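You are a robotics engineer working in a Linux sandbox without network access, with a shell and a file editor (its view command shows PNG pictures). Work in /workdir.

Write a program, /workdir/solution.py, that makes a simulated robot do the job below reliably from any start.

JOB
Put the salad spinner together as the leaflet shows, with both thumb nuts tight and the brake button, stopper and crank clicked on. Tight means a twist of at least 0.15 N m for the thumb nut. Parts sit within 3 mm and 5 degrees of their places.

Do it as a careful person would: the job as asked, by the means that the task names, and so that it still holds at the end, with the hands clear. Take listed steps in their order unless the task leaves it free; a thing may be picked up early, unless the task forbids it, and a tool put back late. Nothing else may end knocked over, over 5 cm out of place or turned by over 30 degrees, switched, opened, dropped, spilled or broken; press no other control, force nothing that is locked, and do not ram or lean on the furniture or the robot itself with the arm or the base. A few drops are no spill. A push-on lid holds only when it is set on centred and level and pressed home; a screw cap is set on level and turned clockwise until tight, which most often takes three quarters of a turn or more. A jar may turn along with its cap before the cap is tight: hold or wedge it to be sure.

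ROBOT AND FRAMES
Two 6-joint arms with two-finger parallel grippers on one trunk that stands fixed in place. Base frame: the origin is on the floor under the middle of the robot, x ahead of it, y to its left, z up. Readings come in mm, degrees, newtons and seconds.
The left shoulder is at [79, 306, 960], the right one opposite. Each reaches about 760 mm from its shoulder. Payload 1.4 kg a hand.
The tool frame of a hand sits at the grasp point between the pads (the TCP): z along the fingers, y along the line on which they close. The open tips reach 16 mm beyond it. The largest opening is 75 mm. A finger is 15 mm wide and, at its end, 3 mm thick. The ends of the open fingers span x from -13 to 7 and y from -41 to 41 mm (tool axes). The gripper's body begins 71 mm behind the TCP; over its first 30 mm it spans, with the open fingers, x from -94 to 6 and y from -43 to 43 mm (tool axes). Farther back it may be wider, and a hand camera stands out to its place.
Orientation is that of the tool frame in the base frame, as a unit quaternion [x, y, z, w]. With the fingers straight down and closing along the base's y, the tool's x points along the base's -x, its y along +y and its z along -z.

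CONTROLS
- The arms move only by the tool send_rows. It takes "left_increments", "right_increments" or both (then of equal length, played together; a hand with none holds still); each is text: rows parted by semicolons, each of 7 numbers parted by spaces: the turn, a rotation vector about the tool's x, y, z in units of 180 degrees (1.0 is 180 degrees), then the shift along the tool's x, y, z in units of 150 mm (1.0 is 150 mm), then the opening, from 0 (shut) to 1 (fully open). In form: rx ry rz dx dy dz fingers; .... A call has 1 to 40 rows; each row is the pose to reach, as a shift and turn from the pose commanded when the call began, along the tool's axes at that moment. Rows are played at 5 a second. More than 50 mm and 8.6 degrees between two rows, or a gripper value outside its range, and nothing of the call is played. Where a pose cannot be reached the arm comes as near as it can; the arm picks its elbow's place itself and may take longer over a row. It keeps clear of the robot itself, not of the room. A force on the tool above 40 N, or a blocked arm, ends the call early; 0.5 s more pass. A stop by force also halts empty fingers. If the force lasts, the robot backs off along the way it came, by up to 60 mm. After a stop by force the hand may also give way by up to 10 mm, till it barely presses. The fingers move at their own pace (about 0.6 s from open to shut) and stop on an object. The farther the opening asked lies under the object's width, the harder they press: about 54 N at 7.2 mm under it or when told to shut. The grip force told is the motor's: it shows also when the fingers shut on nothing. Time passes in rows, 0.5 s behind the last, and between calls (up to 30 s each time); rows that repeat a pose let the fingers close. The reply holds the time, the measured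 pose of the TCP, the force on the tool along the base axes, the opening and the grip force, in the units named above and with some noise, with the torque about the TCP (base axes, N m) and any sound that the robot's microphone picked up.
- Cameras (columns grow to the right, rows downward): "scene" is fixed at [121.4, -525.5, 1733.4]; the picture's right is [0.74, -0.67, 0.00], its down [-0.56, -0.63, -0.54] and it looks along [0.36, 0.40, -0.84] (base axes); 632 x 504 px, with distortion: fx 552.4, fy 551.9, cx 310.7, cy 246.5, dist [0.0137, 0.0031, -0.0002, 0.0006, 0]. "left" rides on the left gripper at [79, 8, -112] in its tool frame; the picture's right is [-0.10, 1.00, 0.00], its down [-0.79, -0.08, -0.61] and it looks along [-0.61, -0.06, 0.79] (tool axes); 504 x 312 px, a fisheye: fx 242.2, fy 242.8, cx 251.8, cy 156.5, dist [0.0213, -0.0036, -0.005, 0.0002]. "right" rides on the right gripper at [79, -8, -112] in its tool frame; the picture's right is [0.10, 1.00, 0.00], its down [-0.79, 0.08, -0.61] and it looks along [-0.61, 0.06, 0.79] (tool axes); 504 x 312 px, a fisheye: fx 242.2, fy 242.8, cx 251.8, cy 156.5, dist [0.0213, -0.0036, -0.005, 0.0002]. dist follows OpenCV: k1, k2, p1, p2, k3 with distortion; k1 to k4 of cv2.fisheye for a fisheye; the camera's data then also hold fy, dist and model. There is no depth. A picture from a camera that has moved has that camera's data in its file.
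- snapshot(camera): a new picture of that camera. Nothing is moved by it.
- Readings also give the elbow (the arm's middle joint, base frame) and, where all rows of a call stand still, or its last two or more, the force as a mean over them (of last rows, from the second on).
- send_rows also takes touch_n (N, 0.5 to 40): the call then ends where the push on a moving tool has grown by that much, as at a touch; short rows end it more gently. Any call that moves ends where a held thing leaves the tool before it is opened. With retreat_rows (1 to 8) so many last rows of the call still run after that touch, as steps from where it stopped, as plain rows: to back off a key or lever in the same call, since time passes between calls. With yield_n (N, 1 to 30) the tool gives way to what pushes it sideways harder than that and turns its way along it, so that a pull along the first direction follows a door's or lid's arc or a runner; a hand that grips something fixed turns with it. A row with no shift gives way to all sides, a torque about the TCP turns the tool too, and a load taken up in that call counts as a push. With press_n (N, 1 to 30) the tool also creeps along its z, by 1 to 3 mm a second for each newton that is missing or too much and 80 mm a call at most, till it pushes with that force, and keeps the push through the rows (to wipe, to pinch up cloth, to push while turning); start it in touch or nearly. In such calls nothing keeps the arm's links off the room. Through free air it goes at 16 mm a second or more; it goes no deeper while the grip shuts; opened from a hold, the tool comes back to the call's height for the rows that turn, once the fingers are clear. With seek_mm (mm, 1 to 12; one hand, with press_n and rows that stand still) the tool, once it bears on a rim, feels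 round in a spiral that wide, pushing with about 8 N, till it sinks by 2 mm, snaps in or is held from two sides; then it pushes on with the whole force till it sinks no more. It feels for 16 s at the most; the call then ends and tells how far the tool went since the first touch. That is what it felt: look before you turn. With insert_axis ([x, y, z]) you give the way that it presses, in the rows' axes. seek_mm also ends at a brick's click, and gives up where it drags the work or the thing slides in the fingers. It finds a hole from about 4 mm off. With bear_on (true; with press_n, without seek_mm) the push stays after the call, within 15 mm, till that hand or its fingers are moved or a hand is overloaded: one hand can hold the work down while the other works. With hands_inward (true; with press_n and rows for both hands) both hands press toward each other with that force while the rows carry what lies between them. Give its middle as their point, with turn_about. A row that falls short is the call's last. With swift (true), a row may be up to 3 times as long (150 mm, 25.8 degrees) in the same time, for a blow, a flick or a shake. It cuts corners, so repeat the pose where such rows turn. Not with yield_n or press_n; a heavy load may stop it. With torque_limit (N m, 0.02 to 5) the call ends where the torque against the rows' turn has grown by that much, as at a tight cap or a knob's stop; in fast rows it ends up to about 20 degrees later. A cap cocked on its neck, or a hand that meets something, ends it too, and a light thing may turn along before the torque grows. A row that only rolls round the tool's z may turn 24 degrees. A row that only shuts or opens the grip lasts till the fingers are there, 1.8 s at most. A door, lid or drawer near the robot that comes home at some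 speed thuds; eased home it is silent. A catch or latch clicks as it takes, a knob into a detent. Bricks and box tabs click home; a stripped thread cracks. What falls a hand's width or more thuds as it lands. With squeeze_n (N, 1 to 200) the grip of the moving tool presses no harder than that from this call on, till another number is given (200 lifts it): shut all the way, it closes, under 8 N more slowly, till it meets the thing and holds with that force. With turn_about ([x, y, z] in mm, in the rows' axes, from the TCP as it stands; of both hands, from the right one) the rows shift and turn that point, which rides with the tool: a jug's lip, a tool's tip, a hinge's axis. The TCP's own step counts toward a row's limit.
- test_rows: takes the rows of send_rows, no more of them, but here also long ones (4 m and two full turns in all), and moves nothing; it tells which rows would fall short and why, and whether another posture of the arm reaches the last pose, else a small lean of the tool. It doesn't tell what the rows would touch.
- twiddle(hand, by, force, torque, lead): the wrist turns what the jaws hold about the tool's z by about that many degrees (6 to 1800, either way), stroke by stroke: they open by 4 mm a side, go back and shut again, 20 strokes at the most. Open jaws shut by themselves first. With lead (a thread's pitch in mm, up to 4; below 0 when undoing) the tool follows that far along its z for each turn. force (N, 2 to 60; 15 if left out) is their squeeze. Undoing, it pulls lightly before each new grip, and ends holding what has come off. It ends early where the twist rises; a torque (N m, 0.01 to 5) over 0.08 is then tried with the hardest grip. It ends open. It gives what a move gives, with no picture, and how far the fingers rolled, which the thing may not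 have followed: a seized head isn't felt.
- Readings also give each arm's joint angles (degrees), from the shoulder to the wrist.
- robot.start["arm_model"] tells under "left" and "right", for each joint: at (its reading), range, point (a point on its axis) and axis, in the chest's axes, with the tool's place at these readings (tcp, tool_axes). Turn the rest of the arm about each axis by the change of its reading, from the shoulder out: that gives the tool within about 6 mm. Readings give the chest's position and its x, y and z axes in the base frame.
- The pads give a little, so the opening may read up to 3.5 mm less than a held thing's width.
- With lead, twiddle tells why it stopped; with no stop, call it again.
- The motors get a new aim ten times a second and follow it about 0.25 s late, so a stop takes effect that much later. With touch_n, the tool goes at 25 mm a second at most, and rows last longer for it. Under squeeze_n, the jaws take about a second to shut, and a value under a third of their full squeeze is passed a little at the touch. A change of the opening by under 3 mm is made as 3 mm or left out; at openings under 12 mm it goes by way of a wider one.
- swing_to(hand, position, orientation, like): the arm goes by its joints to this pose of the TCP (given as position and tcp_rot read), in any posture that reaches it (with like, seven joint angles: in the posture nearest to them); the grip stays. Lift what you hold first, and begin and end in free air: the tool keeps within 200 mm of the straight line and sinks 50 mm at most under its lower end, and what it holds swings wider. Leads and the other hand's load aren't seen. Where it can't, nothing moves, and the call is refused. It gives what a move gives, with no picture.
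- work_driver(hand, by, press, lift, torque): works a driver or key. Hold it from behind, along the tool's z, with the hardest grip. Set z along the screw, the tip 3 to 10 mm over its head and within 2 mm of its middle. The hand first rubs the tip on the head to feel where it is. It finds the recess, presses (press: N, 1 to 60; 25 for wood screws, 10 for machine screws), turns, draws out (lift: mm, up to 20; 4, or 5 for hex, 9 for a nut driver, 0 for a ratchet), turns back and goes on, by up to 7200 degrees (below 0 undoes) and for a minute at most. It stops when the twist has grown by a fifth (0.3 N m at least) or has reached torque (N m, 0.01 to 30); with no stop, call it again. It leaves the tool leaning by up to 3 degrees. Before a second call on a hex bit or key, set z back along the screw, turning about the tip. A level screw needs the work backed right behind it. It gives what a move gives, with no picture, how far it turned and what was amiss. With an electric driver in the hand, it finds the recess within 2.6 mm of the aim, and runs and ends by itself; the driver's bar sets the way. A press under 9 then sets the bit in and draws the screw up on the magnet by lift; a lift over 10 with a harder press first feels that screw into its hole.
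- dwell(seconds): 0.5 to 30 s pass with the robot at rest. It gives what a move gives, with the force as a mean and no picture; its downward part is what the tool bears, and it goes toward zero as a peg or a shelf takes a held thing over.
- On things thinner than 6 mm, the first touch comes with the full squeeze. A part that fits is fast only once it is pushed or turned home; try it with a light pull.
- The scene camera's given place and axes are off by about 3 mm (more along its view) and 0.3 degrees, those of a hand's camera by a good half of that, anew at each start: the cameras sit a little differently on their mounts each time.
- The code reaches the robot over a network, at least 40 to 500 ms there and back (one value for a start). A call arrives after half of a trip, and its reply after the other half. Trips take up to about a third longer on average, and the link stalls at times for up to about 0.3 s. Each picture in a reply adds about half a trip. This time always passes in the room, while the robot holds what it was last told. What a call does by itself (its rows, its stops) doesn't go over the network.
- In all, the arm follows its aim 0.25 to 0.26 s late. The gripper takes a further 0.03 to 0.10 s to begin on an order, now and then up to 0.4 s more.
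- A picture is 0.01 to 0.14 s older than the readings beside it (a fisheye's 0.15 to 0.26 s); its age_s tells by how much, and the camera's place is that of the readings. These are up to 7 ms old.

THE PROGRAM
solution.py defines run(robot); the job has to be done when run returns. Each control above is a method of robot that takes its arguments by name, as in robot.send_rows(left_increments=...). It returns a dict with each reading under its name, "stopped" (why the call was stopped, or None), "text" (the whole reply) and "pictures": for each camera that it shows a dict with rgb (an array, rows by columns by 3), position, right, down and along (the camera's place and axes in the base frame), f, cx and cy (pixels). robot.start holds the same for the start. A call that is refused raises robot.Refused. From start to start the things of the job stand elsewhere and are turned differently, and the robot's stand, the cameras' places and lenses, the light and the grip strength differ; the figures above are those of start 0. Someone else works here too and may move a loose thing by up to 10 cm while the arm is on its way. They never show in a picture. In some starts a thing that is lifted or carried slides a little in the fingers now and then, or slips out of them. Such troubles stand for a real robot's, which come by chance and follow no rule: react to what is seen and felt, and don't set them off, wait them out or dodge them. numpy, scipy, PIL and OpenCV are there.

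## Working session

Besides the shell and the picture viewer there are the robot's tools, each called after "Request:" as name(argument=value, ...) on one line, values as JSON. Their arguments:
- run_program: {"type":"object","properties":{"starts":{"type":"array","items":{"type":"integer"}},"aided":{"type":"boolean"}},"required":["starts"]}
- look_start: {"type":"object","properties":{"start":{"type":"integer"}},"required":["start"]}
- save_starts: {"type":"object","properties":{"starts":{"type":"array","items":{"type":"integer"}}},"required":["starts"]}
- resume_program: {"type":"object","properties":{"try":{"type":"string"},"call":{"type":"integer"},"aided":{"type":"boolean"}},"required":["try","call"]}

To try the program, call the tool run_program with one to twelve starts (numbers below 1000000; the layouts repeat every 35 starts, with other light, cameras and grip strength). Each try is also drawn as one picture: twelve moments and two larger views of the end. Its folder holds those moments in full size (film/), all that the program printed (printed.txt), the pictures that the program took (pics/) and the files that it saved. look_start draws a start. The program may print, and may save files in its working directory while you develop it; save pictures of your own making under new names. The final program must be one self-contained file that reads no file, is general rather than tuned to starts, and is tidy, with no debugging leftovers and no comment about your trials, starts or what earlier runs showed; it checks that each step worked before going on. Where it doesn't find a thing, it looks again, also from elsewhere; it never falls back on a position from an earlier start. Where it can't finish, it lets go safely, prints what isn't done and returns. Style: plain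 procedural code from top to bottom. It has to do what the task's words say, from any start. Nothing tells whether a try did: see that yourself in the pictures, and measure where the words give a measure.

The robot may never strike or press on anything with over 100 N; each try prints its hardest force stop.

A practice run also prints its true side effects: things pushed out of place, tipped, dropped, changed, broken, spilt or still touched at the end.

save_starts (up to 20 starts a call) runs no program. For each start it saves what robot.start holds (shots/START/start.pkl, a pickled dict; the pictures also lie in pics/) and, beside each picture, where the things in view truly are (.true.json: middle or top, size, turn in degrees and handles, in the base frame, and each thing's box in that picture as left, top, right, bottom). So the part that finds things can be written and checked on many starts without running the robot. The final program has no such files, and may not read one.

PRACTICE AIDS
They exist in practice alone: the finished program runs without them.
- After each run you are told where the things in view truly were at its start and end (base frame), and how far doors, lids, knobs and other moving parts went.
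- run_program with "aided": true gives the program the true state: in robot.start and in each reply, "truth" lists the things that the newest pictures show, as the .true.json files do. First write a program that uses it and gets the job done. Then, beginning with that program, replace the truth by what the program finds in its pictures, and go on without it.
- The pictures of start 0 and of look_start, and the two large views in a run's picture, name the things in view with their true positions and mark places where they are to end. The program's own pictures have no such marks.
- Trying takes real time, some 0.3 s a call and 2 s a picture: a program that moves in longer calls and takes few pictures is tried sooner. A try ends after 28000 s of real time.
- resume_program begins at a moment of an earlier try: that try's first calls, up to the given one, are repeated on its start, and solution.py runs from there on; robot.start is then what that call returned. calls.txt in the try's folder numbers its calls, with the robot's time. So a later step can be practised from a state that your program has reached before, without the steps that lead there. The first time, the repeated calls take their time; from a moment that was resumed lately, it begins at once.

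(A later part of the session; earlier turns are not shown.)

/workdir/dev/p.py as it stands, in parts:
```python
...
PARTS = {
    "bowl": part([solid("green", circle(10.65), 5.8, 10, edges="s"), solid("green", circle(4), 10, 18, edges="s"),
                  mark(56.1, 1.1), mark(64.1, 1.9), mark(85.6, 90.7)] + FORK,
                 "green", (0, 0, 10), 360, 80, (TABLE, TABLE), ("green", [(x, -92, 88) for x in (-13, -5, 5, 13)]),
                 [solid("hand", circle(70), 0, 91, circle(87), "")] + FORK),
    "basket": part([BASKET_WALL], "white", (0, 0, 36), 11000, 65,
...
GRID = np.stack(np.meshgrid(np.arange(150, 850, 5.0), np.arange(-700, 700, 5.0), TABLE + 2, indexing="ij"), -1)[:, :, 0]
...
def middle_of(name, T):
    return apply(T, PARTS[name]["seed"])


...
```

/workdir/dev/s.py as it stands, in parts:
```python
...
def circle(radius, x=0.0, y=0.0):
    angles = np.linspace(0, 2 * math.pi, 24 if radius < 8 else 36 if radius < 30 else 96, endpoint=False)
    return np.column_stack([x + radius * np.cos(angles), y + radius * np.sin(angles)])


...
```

```bash
cd /workdir/runs; for d in 042*; do echo "== $d"; grep -E "trouble|plan cover|DROP (cover|lid|basket)|FAILED" $d/out.txt | cut -c1-170; done; grep -h "plan cover" 039*/out.txt 040*/out.txt 041*/out.txt | cut -c1-150
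```

```text
== 042_start205
  68 DROP basket natural from 75 (moved 10, [479.0, 341.0, 792.0], tilt, 0, yaw, -88.0, [744.0, 839.0], [144.0, 140.0, 95.0])
 126 DROP lid natural from 72 (moved 15, [505.0, -253.0, 759.0], tilt, 1, yaw, -88.0, [744.0, 775.0], [175.0, 188.0, 28.0])
 174 plan cover left cost 9.2 grip [-12.  -44.    1.5] q [ -9.  38.  15. -67.   3.  12.] [-39.  50. -29. -34.   4.  16.] tilt 16
 183 trouble cover the left arm was stopped: stopped in row 4 (left hand): the held thing left the tool; the commanded pose is now the measured one
 339 trouble spring neither hand can take the spring to its place
== 042_start207
  67 DROP basket natural from 91 (moved 7, [540.0, 295.0, 792.0], tilt, 0, yaw, -90.0, [744.0, 839.0], [144.0, 140.0, 95.0])
 124 DROP lid natural from 111 (moved 44, [470.0, -325.0, 760.0], tilt, 1, yaw, -96.0, [743.0, 777.0], [175.0, 188.0, 28.0])
 172 plan cover left cost 7.0 grip [20.  0.  5.] q [-10.  62. -29. -38. -32. -79.] [-43.  52. -32. -44.  21.  37.] tilt 32
 189 DROP cover natural from 112 (moved 8, [538.0, 154.0, 753.0], tilt, 0, yaw, -90.0, [744.0, 762.0], [106.0, 112.0, 18.0])
 225 trouble crank the crank isnt where it was
== 042_start210
  68 DROP basket natural from 100 (moved 11, [616.0, 195.0, 792.0], tilt, 0, yaw, -92.0, [744.0, 839.0], [144.0, 140.0, 95.0])
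 131 trouble lid the right arm was stopped: stopped in row 9 (right hand): the held thing left the tool; the commanded pose is now the measured one
 138 plan cover left cost 19.2 grip [-12.  -44.    1.5] q [-25.  56. -11. -79.  14.  14.] [-36.  60. -44. -39. -32. -51.] tilt 40
 140 trouble cover the cover isnt where it was
 171 trouble crank neither hand can take the crank to its place
== 042_start211
  67 DROP basket natural from 85 (moved 6, [473.0, 389.0, 792.0], tilt, 0, yaw, -87.0, [744.0, 839.0], [144.0, 140.0, 95.0])
 117 DROP lid natural from 66 (moved 7, [476.0, -236.0, 758.0], tilt, 0, yaw, -72.0, [744.0, 772.0], [175.0, 188.0, 28.0])
 164 plan cover left cost 2.0 grip [20.  0.  5.] q [-12.  46.   1. -51.  -0. -74.] [-42.  48. -25. -27.  -0. -63.] tilt 0
 181 DROP cover natural from 77 (moved 6, [480.0, 247.0, 753.0], tilt, 0, yaw, -87.0, [744.0, 762.0], [106.0, 112.0, 18.0])
== 042_start212
  68 DROP basket natural from 88 (moved 14, [552.0, 349.0, 792.0], tilt, 0, yaw, -91.0, [744.0, 839.0], [144.0, 140.0, 95.0])
 114 trouble lid neither hand can take the lid to its place
 120 trouble cover neither hand can take the cover to its place
 150 trouble crank neither hand can take the crank to its place
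 234 trouble stopper neither hand can take the stopper to its place
== 042_start213
  69 DROP basket natural from 102 (moved 7, [489.0, 296.0, 792.0], tilt, 0, yaw, -90.0, [744.0, 839.0], [144.0, 140.0, 95.0])
 122 DROP lid natural from 41 (moved 9, [483.0, -312.0, 758.0], tilt, 0, yaw, -86.0, [744.0, 772.0], [175.0, 188.0, 28.0])
 166 plan cover left cost 6.3 grip [20.  0.  5.] q [-11.  49.  -4. -51. -30. -77.] [-44.  49. -25. -52. -15. -27.] tilt 32
 183 DROP cover natural from 141 (moved 3, [493.0, 154.0, 753.0], tilt, 0, yaw, -90.0, [744.0, 762.0], [106.0, 112.0, 18.0])
== 042_start214
  68 DROP basket natural from 89 (moved 11, [553.0, 308.0, 792.0], tilt, 0, yaw, -87.0, [744.0, 839.0], [144.0, 140.0, 95.0])
 131 DROP lid natural from 119 (moved 35, [523.0, -244.0, 763.0], tilt, 4, yaw, -81.0, [743.0, 783.0], [175.0, 188.0, 28.0])
 180 trouble cover neither hand can take the cover to its place
== 042_start215
  69 DROP basket natural from 85 (moved 9, [477.0, 326.0, 792.0], tilt, 0, yaw, -86.0, [744.0, 839.0], [144.0, 140.0, 95.0])
 132 DROP lid natural from 124 (moved 2, [498.0, -299.0, 758.0], tilt, 0, yaw, -85.0, [744.0, 772.0], [175.0, 188.0, 28.0])
 181 plan cover left cost 7.6 grip [20.  0.  5.] q [ -7.  43.   5. -60. -33. -81.] [-33.  50. -30. -44. -27. -56.] tilt 32
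 199 DROP cover natural from 66 (moved 9, [486.0, 186.0, 753.0], tilt, 0, yaw, -86.0, [744.0, 762.0], [106.0, 112.0, 18.0])
== 042_start216
  70 DROP basket natural from 73 (moved 12, [536.0, 345.0, 792.0], tilt, 0, yaw, -90.0, [744.0, 839.0], [144.0, 140.0, 95.0])
 129 DROP lid natural from 44 (moved 9, [558.0, -239.0, 758.0], tilt, 0, yaw, -85.0, [744.0, 772.0], [175.0, 188.0, 28.0])
 180 plan cover left cost 2.6 grip [35.  0.  5.] q [-12.  59. -26. -38. -15. -78.] [-42.  48. -27. -37.  -7. -30.] tilt 16
 196 DROP cover natural from 58 (moved 6, [541.0, 204.0, 753.0], tilt, 0, yaw, -90.0, [744.0, 762.0], [106.0, 112.0, 18.0])
== 042_start217
  66 DROP basket natural from 76 (moved 11, [520.0, 321.0, 792.0], tilt, 0, yaw, -93.0, [744.0, 839.0], [144.0, 140.0, 95.0])
 126 DROP lid natural from 75 (moved 5, [519.0, -306.0, 758.0], tilt, 0, yaw, -87.0, [744.0, 772.0], [175.0, 188.0, 28.0])
 173 plan cover left cost 11.5 grip [-12.  -44.    1.5] q [-11.  36.  19. -80.   4.  12.] [-38.  54. -35. -38.  15.  40.] tilt 24
 183 trouble cover the grip on the cover is wrong
== 042_start218
  51 trouble basket neither hand can take the basket to its place
  74 DROP lid natural from 33 (moved 12, [510.0, -372.0, 758.0], tilt, 0, yaw, -90.0, [744.0, 772.0], [175.0, 188.0, 28.0])
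  77 plan cover left cost 21.4 grip [-12.  -44.    1.5] q [-24.  41.  19. -99.  11.  20.] [-50.  63. -48. -46.  25.  43.] tilt 40
  88 trouble cover the left arm was stopped: stopped in row 9 (left hand): the held thing left the tool; the commanded pose is now the measured one
 274 trouble pinion neither hand can take the pinion to its place
== 042_start219
  65 DROP basket natural from 92 (moved 6, [437.0, 226.0, 792.0], tilt, 0, yaw, -92.0, [744.0, 839.0], [144.0, 140.0, 95.0])
 120 DROP lid natural from 51 (moved 3, [412.0, -379.0, 758.0], tilt, 0, yaw, -86.0, [744.0, 772.0], [175.0, 188.0, 28.0])
 164 plan cover left cost 6.0 grip [20.  0.  5.] q [-23.  39.  13. -67. -28. -65.] [-48.  49. -27. -51. -17. -32.] tilt 32
 179 DROP cover natural from 71 (moved 5, [431.0, 85.0, 753.0], tilt, 0, yaw, -93.0, [744.0, 762.0], [106.0, 112.0, 18.0])
 280 plan cover left cost 2.6 grip [35.  0.  5.] q [-12.  59. -26. -38. -15. -78.] [-41.  49. -28. -37.  -7. -29.] tilt 16
 268 plan cover left cost 9.5 grip [-12.  -44.    1.5] q [-31.  51.  -9. -57.  10.  35.] [-51.  50. -30. -39.  -2.  -9.] tilt 16
 293 plan cover left cost 5.4 grip [35.  0.  5.] q [-37.  65. -37. -29.  -1. -58.] [ -66.   50.  -31.  -20.   -1. -104.] tilt 0
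 287 plan cover left cost 3.1 grip [20.  0.  5.] q [ -8.  55. -17. -39.   1. 100.] [-40.  40. -12. -29.   1. -77.] tilt 0
 287 plan cover left cost 8.9 grip [20.  0.  5.] q [ -5.  71. -48. -22. -11. -85.] [-34.  49. -29. -26.  20.  66.] tilt 16
 264 plan cover left cost 8.3 grip [-12.  -44.    1.5] q [-17.  58. -24. -46.   3.  20.] [-40.  46. -23. -36.  -1.  -4.] tilt 8
 258 plan cover right cost 15.4 grip [-12.  -44.    1.5] q [ 42.  69. -43. -43. -13. -36.] [ 25.  26.  12. -58.  -8. -23.] tilt 24
 273 plan cover left cost 2.5 grip [20.  0.  5.] q [ -5.  66. -40. -30. -12. -85.] [-25.  45. -22. -34.  -5.  -8.] tilt 8
 248 plan cover left cost 3.4 grip [20.  0.  5.] q [ -3.  64. -34. -29.  -0.  93.] [-27.  40. -11. -28.  -0.  91.] tilt 0
 270 plan cover left cost 6.2 grip [20.  0.  5.] q [-35.  62. -30. -32.  -1. -60.] [-47.  52. -33. -20.  -1. 101.] tilt 0
 261 plan cover left cost 9.1 grip [-12.  -44.    1.5] q [ -7.  52. -10. -55.   2.   4.] [-39.  49. -28. -34.  -5. -20.] tilt 16
 258 plan cover left cost 1.3 grip [50.  0.  5.] q [-13.  44.   1. -52.  -8. -73.] [-42.  48. -26. -33.   2.  14.] tilt 8
 262 plan cover left cost 5.0 grip [20.  0.  5.] q [ -8.  68. -43. -24. -18. -80.] [-29.  44. -20. -34.   9.  47.] tilt 16
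 241 plan cover left cost 13.4 grip [50.  0.  5.] q [-13.  73. -51. -20.   2. 107.] [-44.  52. -33. -18.   2. -49.] tilt 0
 266 plan cover left cost 11.2 grip [50.  0.  5.] q [-13.  71. -48. -22.   2. 106.] [-44.  53. -33. -18.   2. -48.] tilt 0
 295 plan cover left cost 9.6 grip [50.  0.  5.] q [-13.  70. -46. -23.   2. 106.] [-44.  53. -33. -18.   2. -49.] tilt 0
 243 plan cover left cost 2.6 grip [35.  0.  5.] q [-12.  59. -26. -38. -15. -79.] [-41.  48. -27. -37.  -7. -29.] tilt 16
 256 plan cover left cost 1.3 grip [20.  0.  5.] q [-20.  54. -16. -40.  -7. -70.] [-44.  45. -22. -31.   3.  15.] tilt 8
 254 plan cover left cost 1.3 grip [20.  0.  5.] q [-20.  51.  -9. -46.  -1. -70.] [-40.  47. -24. -27.  -1.  23.] tilt 0
 266 plan cover left cost 2.1 grip [20.  0.  5.] q [ -9.  56. -19. -38.  -9. -83.] [-39.  50. -30. -27.  -2. -11.] tilt 8
 258 plan cover left cost 2.3 grip [50.  0.  5.] q [-22.  61. -29. -33.   1. -65.] [-31.  45. -20. -26.   1.  78.] tilt 0
 285 plan cover left cost 2.0 grip [20.  0.  5.] q [-19.  59. -28. -32.   1. -50.] [-46.  41. -15. -28.   1. -87.] tilt 0
 302 plan cover left cost 2.0 grip [20.  0.  5.] q [-19.  59. -28. -32.   1. -50.] [-46.  41. -15. -28.   1. -87.] tilt 0
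 274 plan cover left cost 2.3 grip [20.  0.  5.] q [-20.  60. -29. -35.  -8. -74.] [-39.  50. -31. -26.   5.  40.] tilt 8
 248 plan cover left cost 2.3 grip [20.  0.  5.] q [-17.  39.  11. -55.  -7. -76.] [-45.  51. -33. -28.   5.  26.] tilt 8
 262 plan cover left cost 3.7 grip [20.  0.  5.] q [-25.  53. -13. -40.  -8. -63.] [-44.  47. -24. -20.   7.  86.] tilt 8
 263 plan cover left cost 7.4 grip [20.  0.  5.] q [-21.  56. -21. -32.   8. 112.] [-49.  47. -25. -28.   5.  37.] tilt 8
 252 plan cover left cost 2.5 grip [50.  0.  5.] q [-14.  54. -16. -40.   2. 101.] [-46.  43. -17. -27.   2.  27.] tilt 0
 231 plan cover left cost 1.7 grip [20.  0.  5.] q [-15.  45.   1. -53.  -7. -74.] [-40.  49. -29. -31.   5.  31.] tilt 8
 266 plan cover left cost 3.1 grip [20.  0.  5.] q [ -7.  64. -37. -30. -17. -82.] [-34.  45. -21. -37.   7.  32.] tilt 16
 260 plan cover left cost 1.7 grip [20.  0.  5.] q [-29.  41.   9. -57. -12. -57.] [-54.  40. -13. -43.   2.   5.] tilt 16
```

```bash
cd /workdir/runs; grep -l -E "left the tool|isnt in the grip" */out.txt | while read f; do echo "== $f"; grep -E -B3 "trouble.*(left the tool|isnt in the grip)" $f | cut -c1-150 | head -8; done 2>/dev/null | tail -90
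```

```text
== 038_start54/out.txt
 101     off [-0.46  1.03] [-7.6  0.5  0.6  0.3]
 103   lowered 2 [ 0.6 -1.3  0.7 -0.3  0.1 -0.3] [-0.1, 0.0, 1.3]
 105   !! stopped in row 8 (right hand): the held thing left the tool; the commanded pose is now the measured one None
 105 trouble: the right arm was stopped: stopped in row 8 (right hand): the held thing left the tool; the commanded pose is now the measured one
== 038_start57/out.txt
  91     off [-0.51  0.95] [-7.1  0.1  0.8 -0. ]
  93   lowered 2 [ 0.6 -1.1  0.5 -0.  -0.  -0.1] [-2.1, -0.2, 0.9]
  95   !! stopped in row 12 (left hand): the held thing left the tool; the commanded pose is now the measured one None
  95 trouble: the left arm was stopped: stopped in row 12 (left hand): the held thing left the tool; the commanded pose is now the measured one
== 040_start45/out.txt
 128     off [0.58 0.15] [-9.7  0.2  1.  -0.1]
 131   lowered 3 [-1.7 -1.4  0.4 -0.4 -0.   0. ] [-0.7, -0.8, 0.8]
 133   !! stopped in row 11 (right hand): the held thing left the tool; the commanded pose is now the measured one None
 133 trouble: the right arm was stopped: stopped in row 11 (right hand): the held thing left the tool; the commanded pose is now the measured one
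== 041_start120/out.txt
 267   lowered 3 [-0.1 -0.5 -1.1  0.   0.1 -0.1] [-2.8, 1.1, -0.2]
 270   held cover q0.83 [-0.3 -0.9 -0.5  0.   0.5  0.2] gap 55.4 E[-0.6 1.8 1.8 y1 t2]
 271   !! stopped in row 6 (left hand): the held thing left the tool; the commanded pose is now the measured one None
 271 trouble: the left arm was stopped: stopped in row 6 (left hand): the held thing left the tool; the commanded pose is now the measured one
== 042_start205/out.txt
 180     off [0.21 0.25] [-5.7  0.3  1.   0.1]
 181   lowered 1 [-0.  -0.1  0.6 -0.1 -0.1 -0. ] [-1.8, -0.1, 0.6]
 183   !! stopped in row 4 (left hand): the held thing left the tool; the commanded pose is now the measured one None
 183 trouble cover the left arm was stopped: stopped in row 4 (left hand): the held thing left the tool; the commanded pose is now the measured one
== 042_start210/out.txt
 127   lowered 2 [-1.3  0.3 -1.6  0.1  0.4 -0.1] [-1.5, -0.2, 0.3]
 130   held lid q0.68 [-0.7 -0.9 -0.9  0.1  0.1  0.8] gap 20.9 E[-0.4 -3.3 -0.7 y-0 t3]
 131   !! stopped in row 9 (right hand): the held thing left the tool; the commanded pose is now the measured one None
 131 trouble lid the right arm was stopped: stopped in row 9 (right hand): the held thing left the tool; the commanded pose is now the measured one
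== 042_start218/out.txt
  84     off [-0.79 -0.16] [-6.4  0.3  0.4  0. ]
  86   lowered 2 [-1.   0.4 -1.5  0.2  0.5 -0. ] [-0.1, 0.5, 0.3]
  88   !! stopped in row 9 (left hand): the held thing left the tool; the commanded pose is now the measured one None
  88 trouble cover the left arm was stopped: stopped in row 9 (left hand): the held thing left the tool; the commanded pose is now the measured one
```

```bash
cd /workdir/runs; for d in 040* 041*; do n=$(grep -c -E "insert (button|stopper) try" $d/out.txt); if [ $n -gt 4 ]; then echo == $d; grep -E "insert (button|stopper) try|held (button|stopper)|plan (button|stopper)" $d/out.txt | cut -c1-130 | head -42; fi; done | head -120
```

```text
== 040_start69
 780 plan button right cost 2.3 grip [0. 0. 9.] q [  0.  32.  27. -82.   1.   1.] [ 32.  43. -18. -48.   0.  -0.] tilt 24
 792   held button q0.71 [ 0.3 -0.3  0.  -0.2  0.9 -0. ] gap 27.3 E[-1.2 -1.6 0.0 y0 t1]
 794   held button q0.87 [ 0.  -0.1  0.  -1.4  1.9  0. ] gap 27.3 E[0.8 -0.6 1.5 y0 t1]
 796   held button q0.71 [-0.  -0.1 -0.  -0.5  0.1  0. ] gap 27.3 E[1.2 -1.1 1.9 y0 t2]
 806   insert button try 0 0 0 height 8.0
 810   held button q0.75 [ 0.   0.   0.  -0.3  0.2 -0. ] gap 27.3 E[0.8 0.8 1.4 y0 t3]
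 822   insert button try 0 0 0 height -0.8
 828 plan stopper right cost 0.3 grip [ 0.  0. 10.] q [ -8.  43.   4. -54.   1.   1.] [ 40.  40. -13. -34.   0.  -3.] tilt 8
 839   held stopper q0.75 [ 0.5 -0.5  0.  -0.   0.1  0. ] gap 20.5 E[-2.5 -1.1 0.6 y0 t1]
 841   held stopper q0.91 [ 0.2 -0.1  0.   0.1 -0.1  0. ] gap 20.5 E[0.4 -1.5 1.2 y0 t1]
 843   held stopper q0.91 [ 0.1  0.2 -0.   0.3 -0.3 -0. ] gap 20.5 E[0.7 -0.2 1.7 y0 t1]
 852   insert stopper try 0 0 0 height 7.7
 856   held stopper q0.82 [ 0.   0.1 -0.   0.2 -0.3  0. ] gap 20.2 E[-0.2 -0.2 2.3 y0 t2]
 866   insert stopper try 0 0 0 height 7.6
 870   held stopper q0.87 [-0.1  0.1 -0.   0.2 -0.4  0. ] gap 20.2 E[0.2 -0.4 2.1 y0 t2]
 881   insert stopper try 2.5 0 0 height 8.1
 885   held stopper q0.82 [ 0.1  0.1 -0.   0.2 -0.3  0. ] gap 20.2 E[-0.3 0.1 1.8 y0 t2]
 895   insert stopper try -2.5 0 0 height 8.0
 899   held stopper q0.87 [-0.1 -0.2  0.   0.1 -0.   0. ] gap 20.2 E[-0.2 -0.6 2.1 y0 t2]
 901   held stopper q0.87 [ 0.   0.3 -0.   0.2 -0.3  0. ] gap 20.2 E[-0.1 -0.4 2.3 y0 t2]
 909   insert stopper try 0 2.2 0 height 7.9
 913   held stopper q0.91 [ 0.1  0.  -0.   0.2 -0.3  0. ] gap 20.2 E[0.5 -0.5 2.5 y0 t3]
 922   insert stopper try 0 -2.2 0 height 7.7
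 926   held stopper q0.91 [-0.1 -0.  -0.   0.1 -0.2 -0. ] gap 20.2 E[-0.7 -0.1 2.0 y0 t2]
 935   insert stopper try 5 0 0 height 7.9
 939   held stopper q0.91 [ 0.   0.1 -0.   0.2 -0.3  0. ] gap 20.2 E[0.2 -0.5 2.6 y0 t3]
 941   held stopper q0.87 [ 0.1  0.1 -0.   0.2 -0.3 -0. ] gap 20.2 E[0.5 -0.3 2.5 y0 t2]
 952   insert stopper try -5 0 0 height 7.1
 956   held stopper q0.91 [-0.  -0.2  0.  -0.1  0.2  0. ] gap 20.2 E[0.7 -1.8 1.9 y0 t2]
 958   held stopper q0.87 [ 0.  0.  0. -0.  0.  0.] gap 20.2 E[-0.2 -0.7 2.5 y0 t4]
 960   held stopper q0.91 [-0.1  0.1 -0.   0.1 -0.2  0. ] gap 20.2 E[-0.8 0.2 2.3 y0 t3]
 968   insert stopper try 3 2.5 0 height 8.1
 972   held stopper q0.91 [ 0.1  0.1 -0.   0.1 -0.2  0. ] gap 20.2 E[1.2 -1.0 2.6 y0 t4]
 974   held stopper q0.91 [ 0.1  0.1 -0.   0.2 -0.2  0. ] gap 20.2 E[0.5 -0.5 1.8 y0 t3]
 986   insert stopper try -3 -2.5 0 height 7.1
 990   held stopper q0.91 [-0.   0.2 -0.   0.1 -0.3  0. ] gap 20.2 E[-0.0 -0.1 2.2 y0 t3]
 999   insert stopper try 3 -2.5 0 height 6.7
1003   held stopper q0.87 [-0.   0.1 -0.   0.1 -0.2  0. ] gap 20.2 E[-0.4 0.6 2.2 y0 t5]
1013   insert stopper try -3 2.5 0 height 7.6
1029 plan stopper right cost 0.3 grip [ 0.  0. 10.] q [-25.  50.  -8. -49.   1.   1.] [ 40.  40. -13. -34.   0.  -5.] tilt 8
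1038   held stopper q0.87 [-0.5 -0.   0.  -0.1 -0.   0. ] gap 20.5 E[-2.4 -0.6 0.1 y0 t1]
1040   held stopper q0.87 [ 0.1 -0.  -0.   0.2 -0.2 -0. ] gap 20.5 E[1.1 -1.0 1.4 y0 t2]
== 040_start71
 780 plan button right cost 0.5 grip [0. 0. 9.] q [ -3.  29.  30. -66.  -2.  -0.] [ 54.  42. -19. -31.  -2.  -0.] tilt 8
 793   held button q0.84 [-0.2 -0.2  0.  -1.  -0.8  0. ] gap 26.2 E[-0.8 -0.4 0.4 y0 t1]
 795   held button q0.74 [ 0.2 -0.4  0.  -0.4  0.8  0. ] gap 26.2 E[-0.7 -2.0 2.0 y0 t2]
 797   held button q0.72 [-0.3 -0.1  0.  -0.1  0.4 -0. ] gap 26.2 E[-1.2 -1.6 2.5 y0 t1]
 810   insert button try 0 0 0 height 8.2
 814   held button q0.74 [-0.1 -0.1  0.   0.2  0.6 -0. ] gap 26.2 E[-1.6 -1.4 2.0 y0 t1]
 825   insert button try 0 0 0 height 8.9
 829   held button q0.70 [-0.1  0.   0.   0.1  0.1 -0. ] gap 26.2 E[-2.2 -1.2 2.8 y0 t1]
 839   insert button try 2.5 0 0 height 8.1
 843   held button q0.69 [-0.1 -0.1  0.  -0.3  0.2  0. ] gap 26.2 E[-1.8 -1.1 2.6 y0 t1]
 852   insert button try -2.5 0 0 height 0.2
 858 plan stopper right cost 0.3 grip [ 0.  0. 10.] q [-12.  32.  23. -63.  -2.  -0.] [ 41.  33.  -2. -38.  -1.   5.] tilt 8
 871   held stopper q0.91 [-0.8 -0.5  0.  -0.   0.2  0. ] gap 20.3 E[-0.9 0.0 0.5 y0 t1]
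 873   held stopper q0.91 [-0.1 -0.2  0.   0.2  0.1 -0. ] gap 20.3 E[-0.6 -2.2 1.9 y0 t1]
 875   held stopper q0.87 [ 0.   0.1 -0.   0.2 -0.  -0. ] gap 20.3 E[-0.9 -1.3 1.4 y0 t1]
 886   insert stopper try 0 0 0 height 6.9
 890   held stopper q0.87 [ 0.1  0.1 -0.   0.5 -0.3 -0. ] gap 20.3 E[-0.7 -2.1 2.4 y0 t2]
 901   insert stopper try 0 0 0 height 1.1
== 041_start131
 810 plan button right cost 0.0 grip [0. 0. 9.] q [-31.  29.  30. -62.   3.   1.] [ 51.  31.  -1. -33.   3.   9.] tilt 0
 821   held button q0.88 [ 0.3 -0.1 -0.  -0.1 -0.6 -0. ] gap 27.2 E[-1.2 0.2 -0.2 y0 t1]
 823   held button q0.59 [ 0.2 -0.2 -0.  -0.2  0.1  0. ] gap 27.2 E[-0.2 -1.3 3.5 y0 t2]
 825   held button q0.51 [ 0.1 -0.   0.  -0.4  0.1  0. ] gap 27.2 E[-0.3 -0.7 3.4 y0 t2]
 837   insert button try 0 0 0 height 9.0
 841   held button q0.51 [-0.  -0.   0.  -0.1 -0.   0. ] gap 27.2 E[-0.6 -0.1 4.3 y0 t2]
 853   insert button try 0 0 0 height 7.2
 857   held button q0.51 [ 0.1  0.1 -0.   0.2 -0.5  0. ] gap 27.2 E[-1.7 -0.6 4.0 y0 t2]
 867   insert button try 2.5 0 0 height 7.5
 871   held button q0.53 [ 0.1  0.  -0.   0.1 -0.3  0. ] gap 27.2 E[-0.6 -0.5 3.6 y0 t2]
 881   insert button try -2.5 0 0 height 8.0
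 885   held button q0.56 [-0.  -0.  -0.  -0.2  0.   0. ] gap 27.2 E[0.1 -1.1 3.5 y0 t2]
 887   held button q0.51 [ 0.  -0.  -0.   0.1 -0.  -0. ] gap 27.2 E[-0.1 -0.6 4.2 y0 t1]
 897   insert button try 0 2.2 0 height 7.3
 901   held button q0.51 [ 0.   0.1 -0.   0.3 -0.2  0. ] gap 27.2 E[-0.9 -0.3 3.8 y0 t1]
 914   insert button try 0 -2.2 0 height 7.5
 918   held button q0.53 [ 0.1  0.  -0.   0.  -0.3  0. ] gap 27.2 E[-1.3 -0.6 3.9 y0 t1]
 928   insert button try 5 0 0 height 7.6
 932   held button q0.53 [ 0.1  0.  -0.  -0.1 -0.4  0. ] gap 27.2 E[-0.7 -0.2 4.2 y0 t2]
 945   insert button try -5 0 0 height 7.1
 949   held button q0.64 [ 0.1  0.   0.   0.1 -0.3  0. ] gap 27.2 E[-0.9 -0.9 3.5 y0 t1]
 951   held button q0.53 [ 0.  0.  0. -0. -0.  0.] gap 27.2 E[0.0 -1.0 3.7 y0 t2]
 964   insert button try 3 2.5 0 height 7.7
 968   held button q0.53 [ 0.1 -0.   0.  -0.2 -0.1  0. ] gap 27.2 E[0.5 -1.5 4.2 y0 t3]
 978   insert button try -3 -2.5 0 height 7.1
 982   held button q0.51 [ 0.1  0.  -0.   0.2 -0.2  0. ] gap 27.2 E[-1.0 -0.2 4.0 y0 t2]
 995   insert button try 3 -2.5 0 height 7.6
 999   held button q0.52 [-0.   0.   0.  -0.2 -0.2  0. ] gap 27.2 E[-1.4 0.1 4.1 y0 t2]
1009   insert button try -3 2.5 0 height 7.3
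1025 plan button right cost 0.1 grip [0. 0. 9.] q [  9.  20.  46. -69.   3.  -1.] [ 52.  31.  -0. -34.   3.  17.] tilt 0
1037   held button q0.91 [-0.1  0.7  0.  -0.5 -0.5  0. ] gap 26.9 E[-2.4 1.1 -0.3 y0 t0]
1039   held button q0.61 [-0.1 -0.  -0.   0.2  0.1 -0. ] gap 26.9 E[-0.7 -1.1 4.5 y0 t2]
1041   held button q0.51 [ 0.4 -0.4  0.  -0.8  0.2  0. ] gap 26.9 E[-1.2 -0.3 3.2 y0 t2]
1051   insert button try 0 0 0 height 7.3
1055   held button q0.53 [ 0.1 -0.  -0.   0.2 -0.2  0. ] gap 26.7 E[-0.8 -0.3 3.8 y0 t0]
1068   insert button try 0 0 0 height -1.4
1074 plan stopper right cost 0.0 grip [ 0.  0. 10.] q [-40.  35.  19. -58.   3.   1.] [ 40.  12.  27. -42.   3.  -2.] tilt 0
1083   held stopper q0.91 [ 0.5  0.2  0.   0.1  0.1 -0. ] gap 20.4 E[-1.4 0.4 -0.2 y0 t3]
1085   held stopper q0.91 [ 0.  -0.1  0.  -0.1  0.1  0. ] gap 20.4 E[-0.2 -1.3 0.3 y0 t1]
1087   held stopper q0.91 [ 0.   0.1 -0.  -0.   0.1  0. ] gap 20.4 E[-0.3 -0.6 1.2 y0 t1]
1097   insert stopper try 0 0 0 height -0.9
```

```bash
cd /workdir/dev; cat > t71.py <<'E'
from sol import *
I=[]
for d in sorted(glob.glob('/workdir/runs/042_start*')):
    L=pickle.load(open(d+'/log.pkl','rb')); S=next(e['note']['state'] for e in L if 'state' in e.get('note',{})); G=S['GROUND']
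    level=np.maximum(G['room'],ndimage.distance_transform_edt(G['tray']&G['known'],5.0)-10)
    im=np.zeros(level.shape+(3,),np.uint8); im[G['known']]=(70,70,70); im[G['tray']&G['known']]=(120,60,120); im[G['room']>0]=(60,110,140); im[level>45]+=40; im[level>75]=(0,220,0)
    im=cv2.resize(im,None,fx=1.6,fy=1.6,interpolation=0)
    for n,T in S['THINGS'].items():
        c=(middle_of(n,T)[:2]-GRID[0,0,:2])/5*1.6; cv2.circle(im,(int(c[1]),int(c[0])),int(PARTS[n]['radius']/5*1.6),(255,255,255))
    I.append(im[::-1,::-1])
cv2.imwrite('/tmp/a.png',np.vstack([np.hstack(I[i:i+3]) for i in range(0,12,3)]))
E
python3 t71.py
```

```text
(no output)
```

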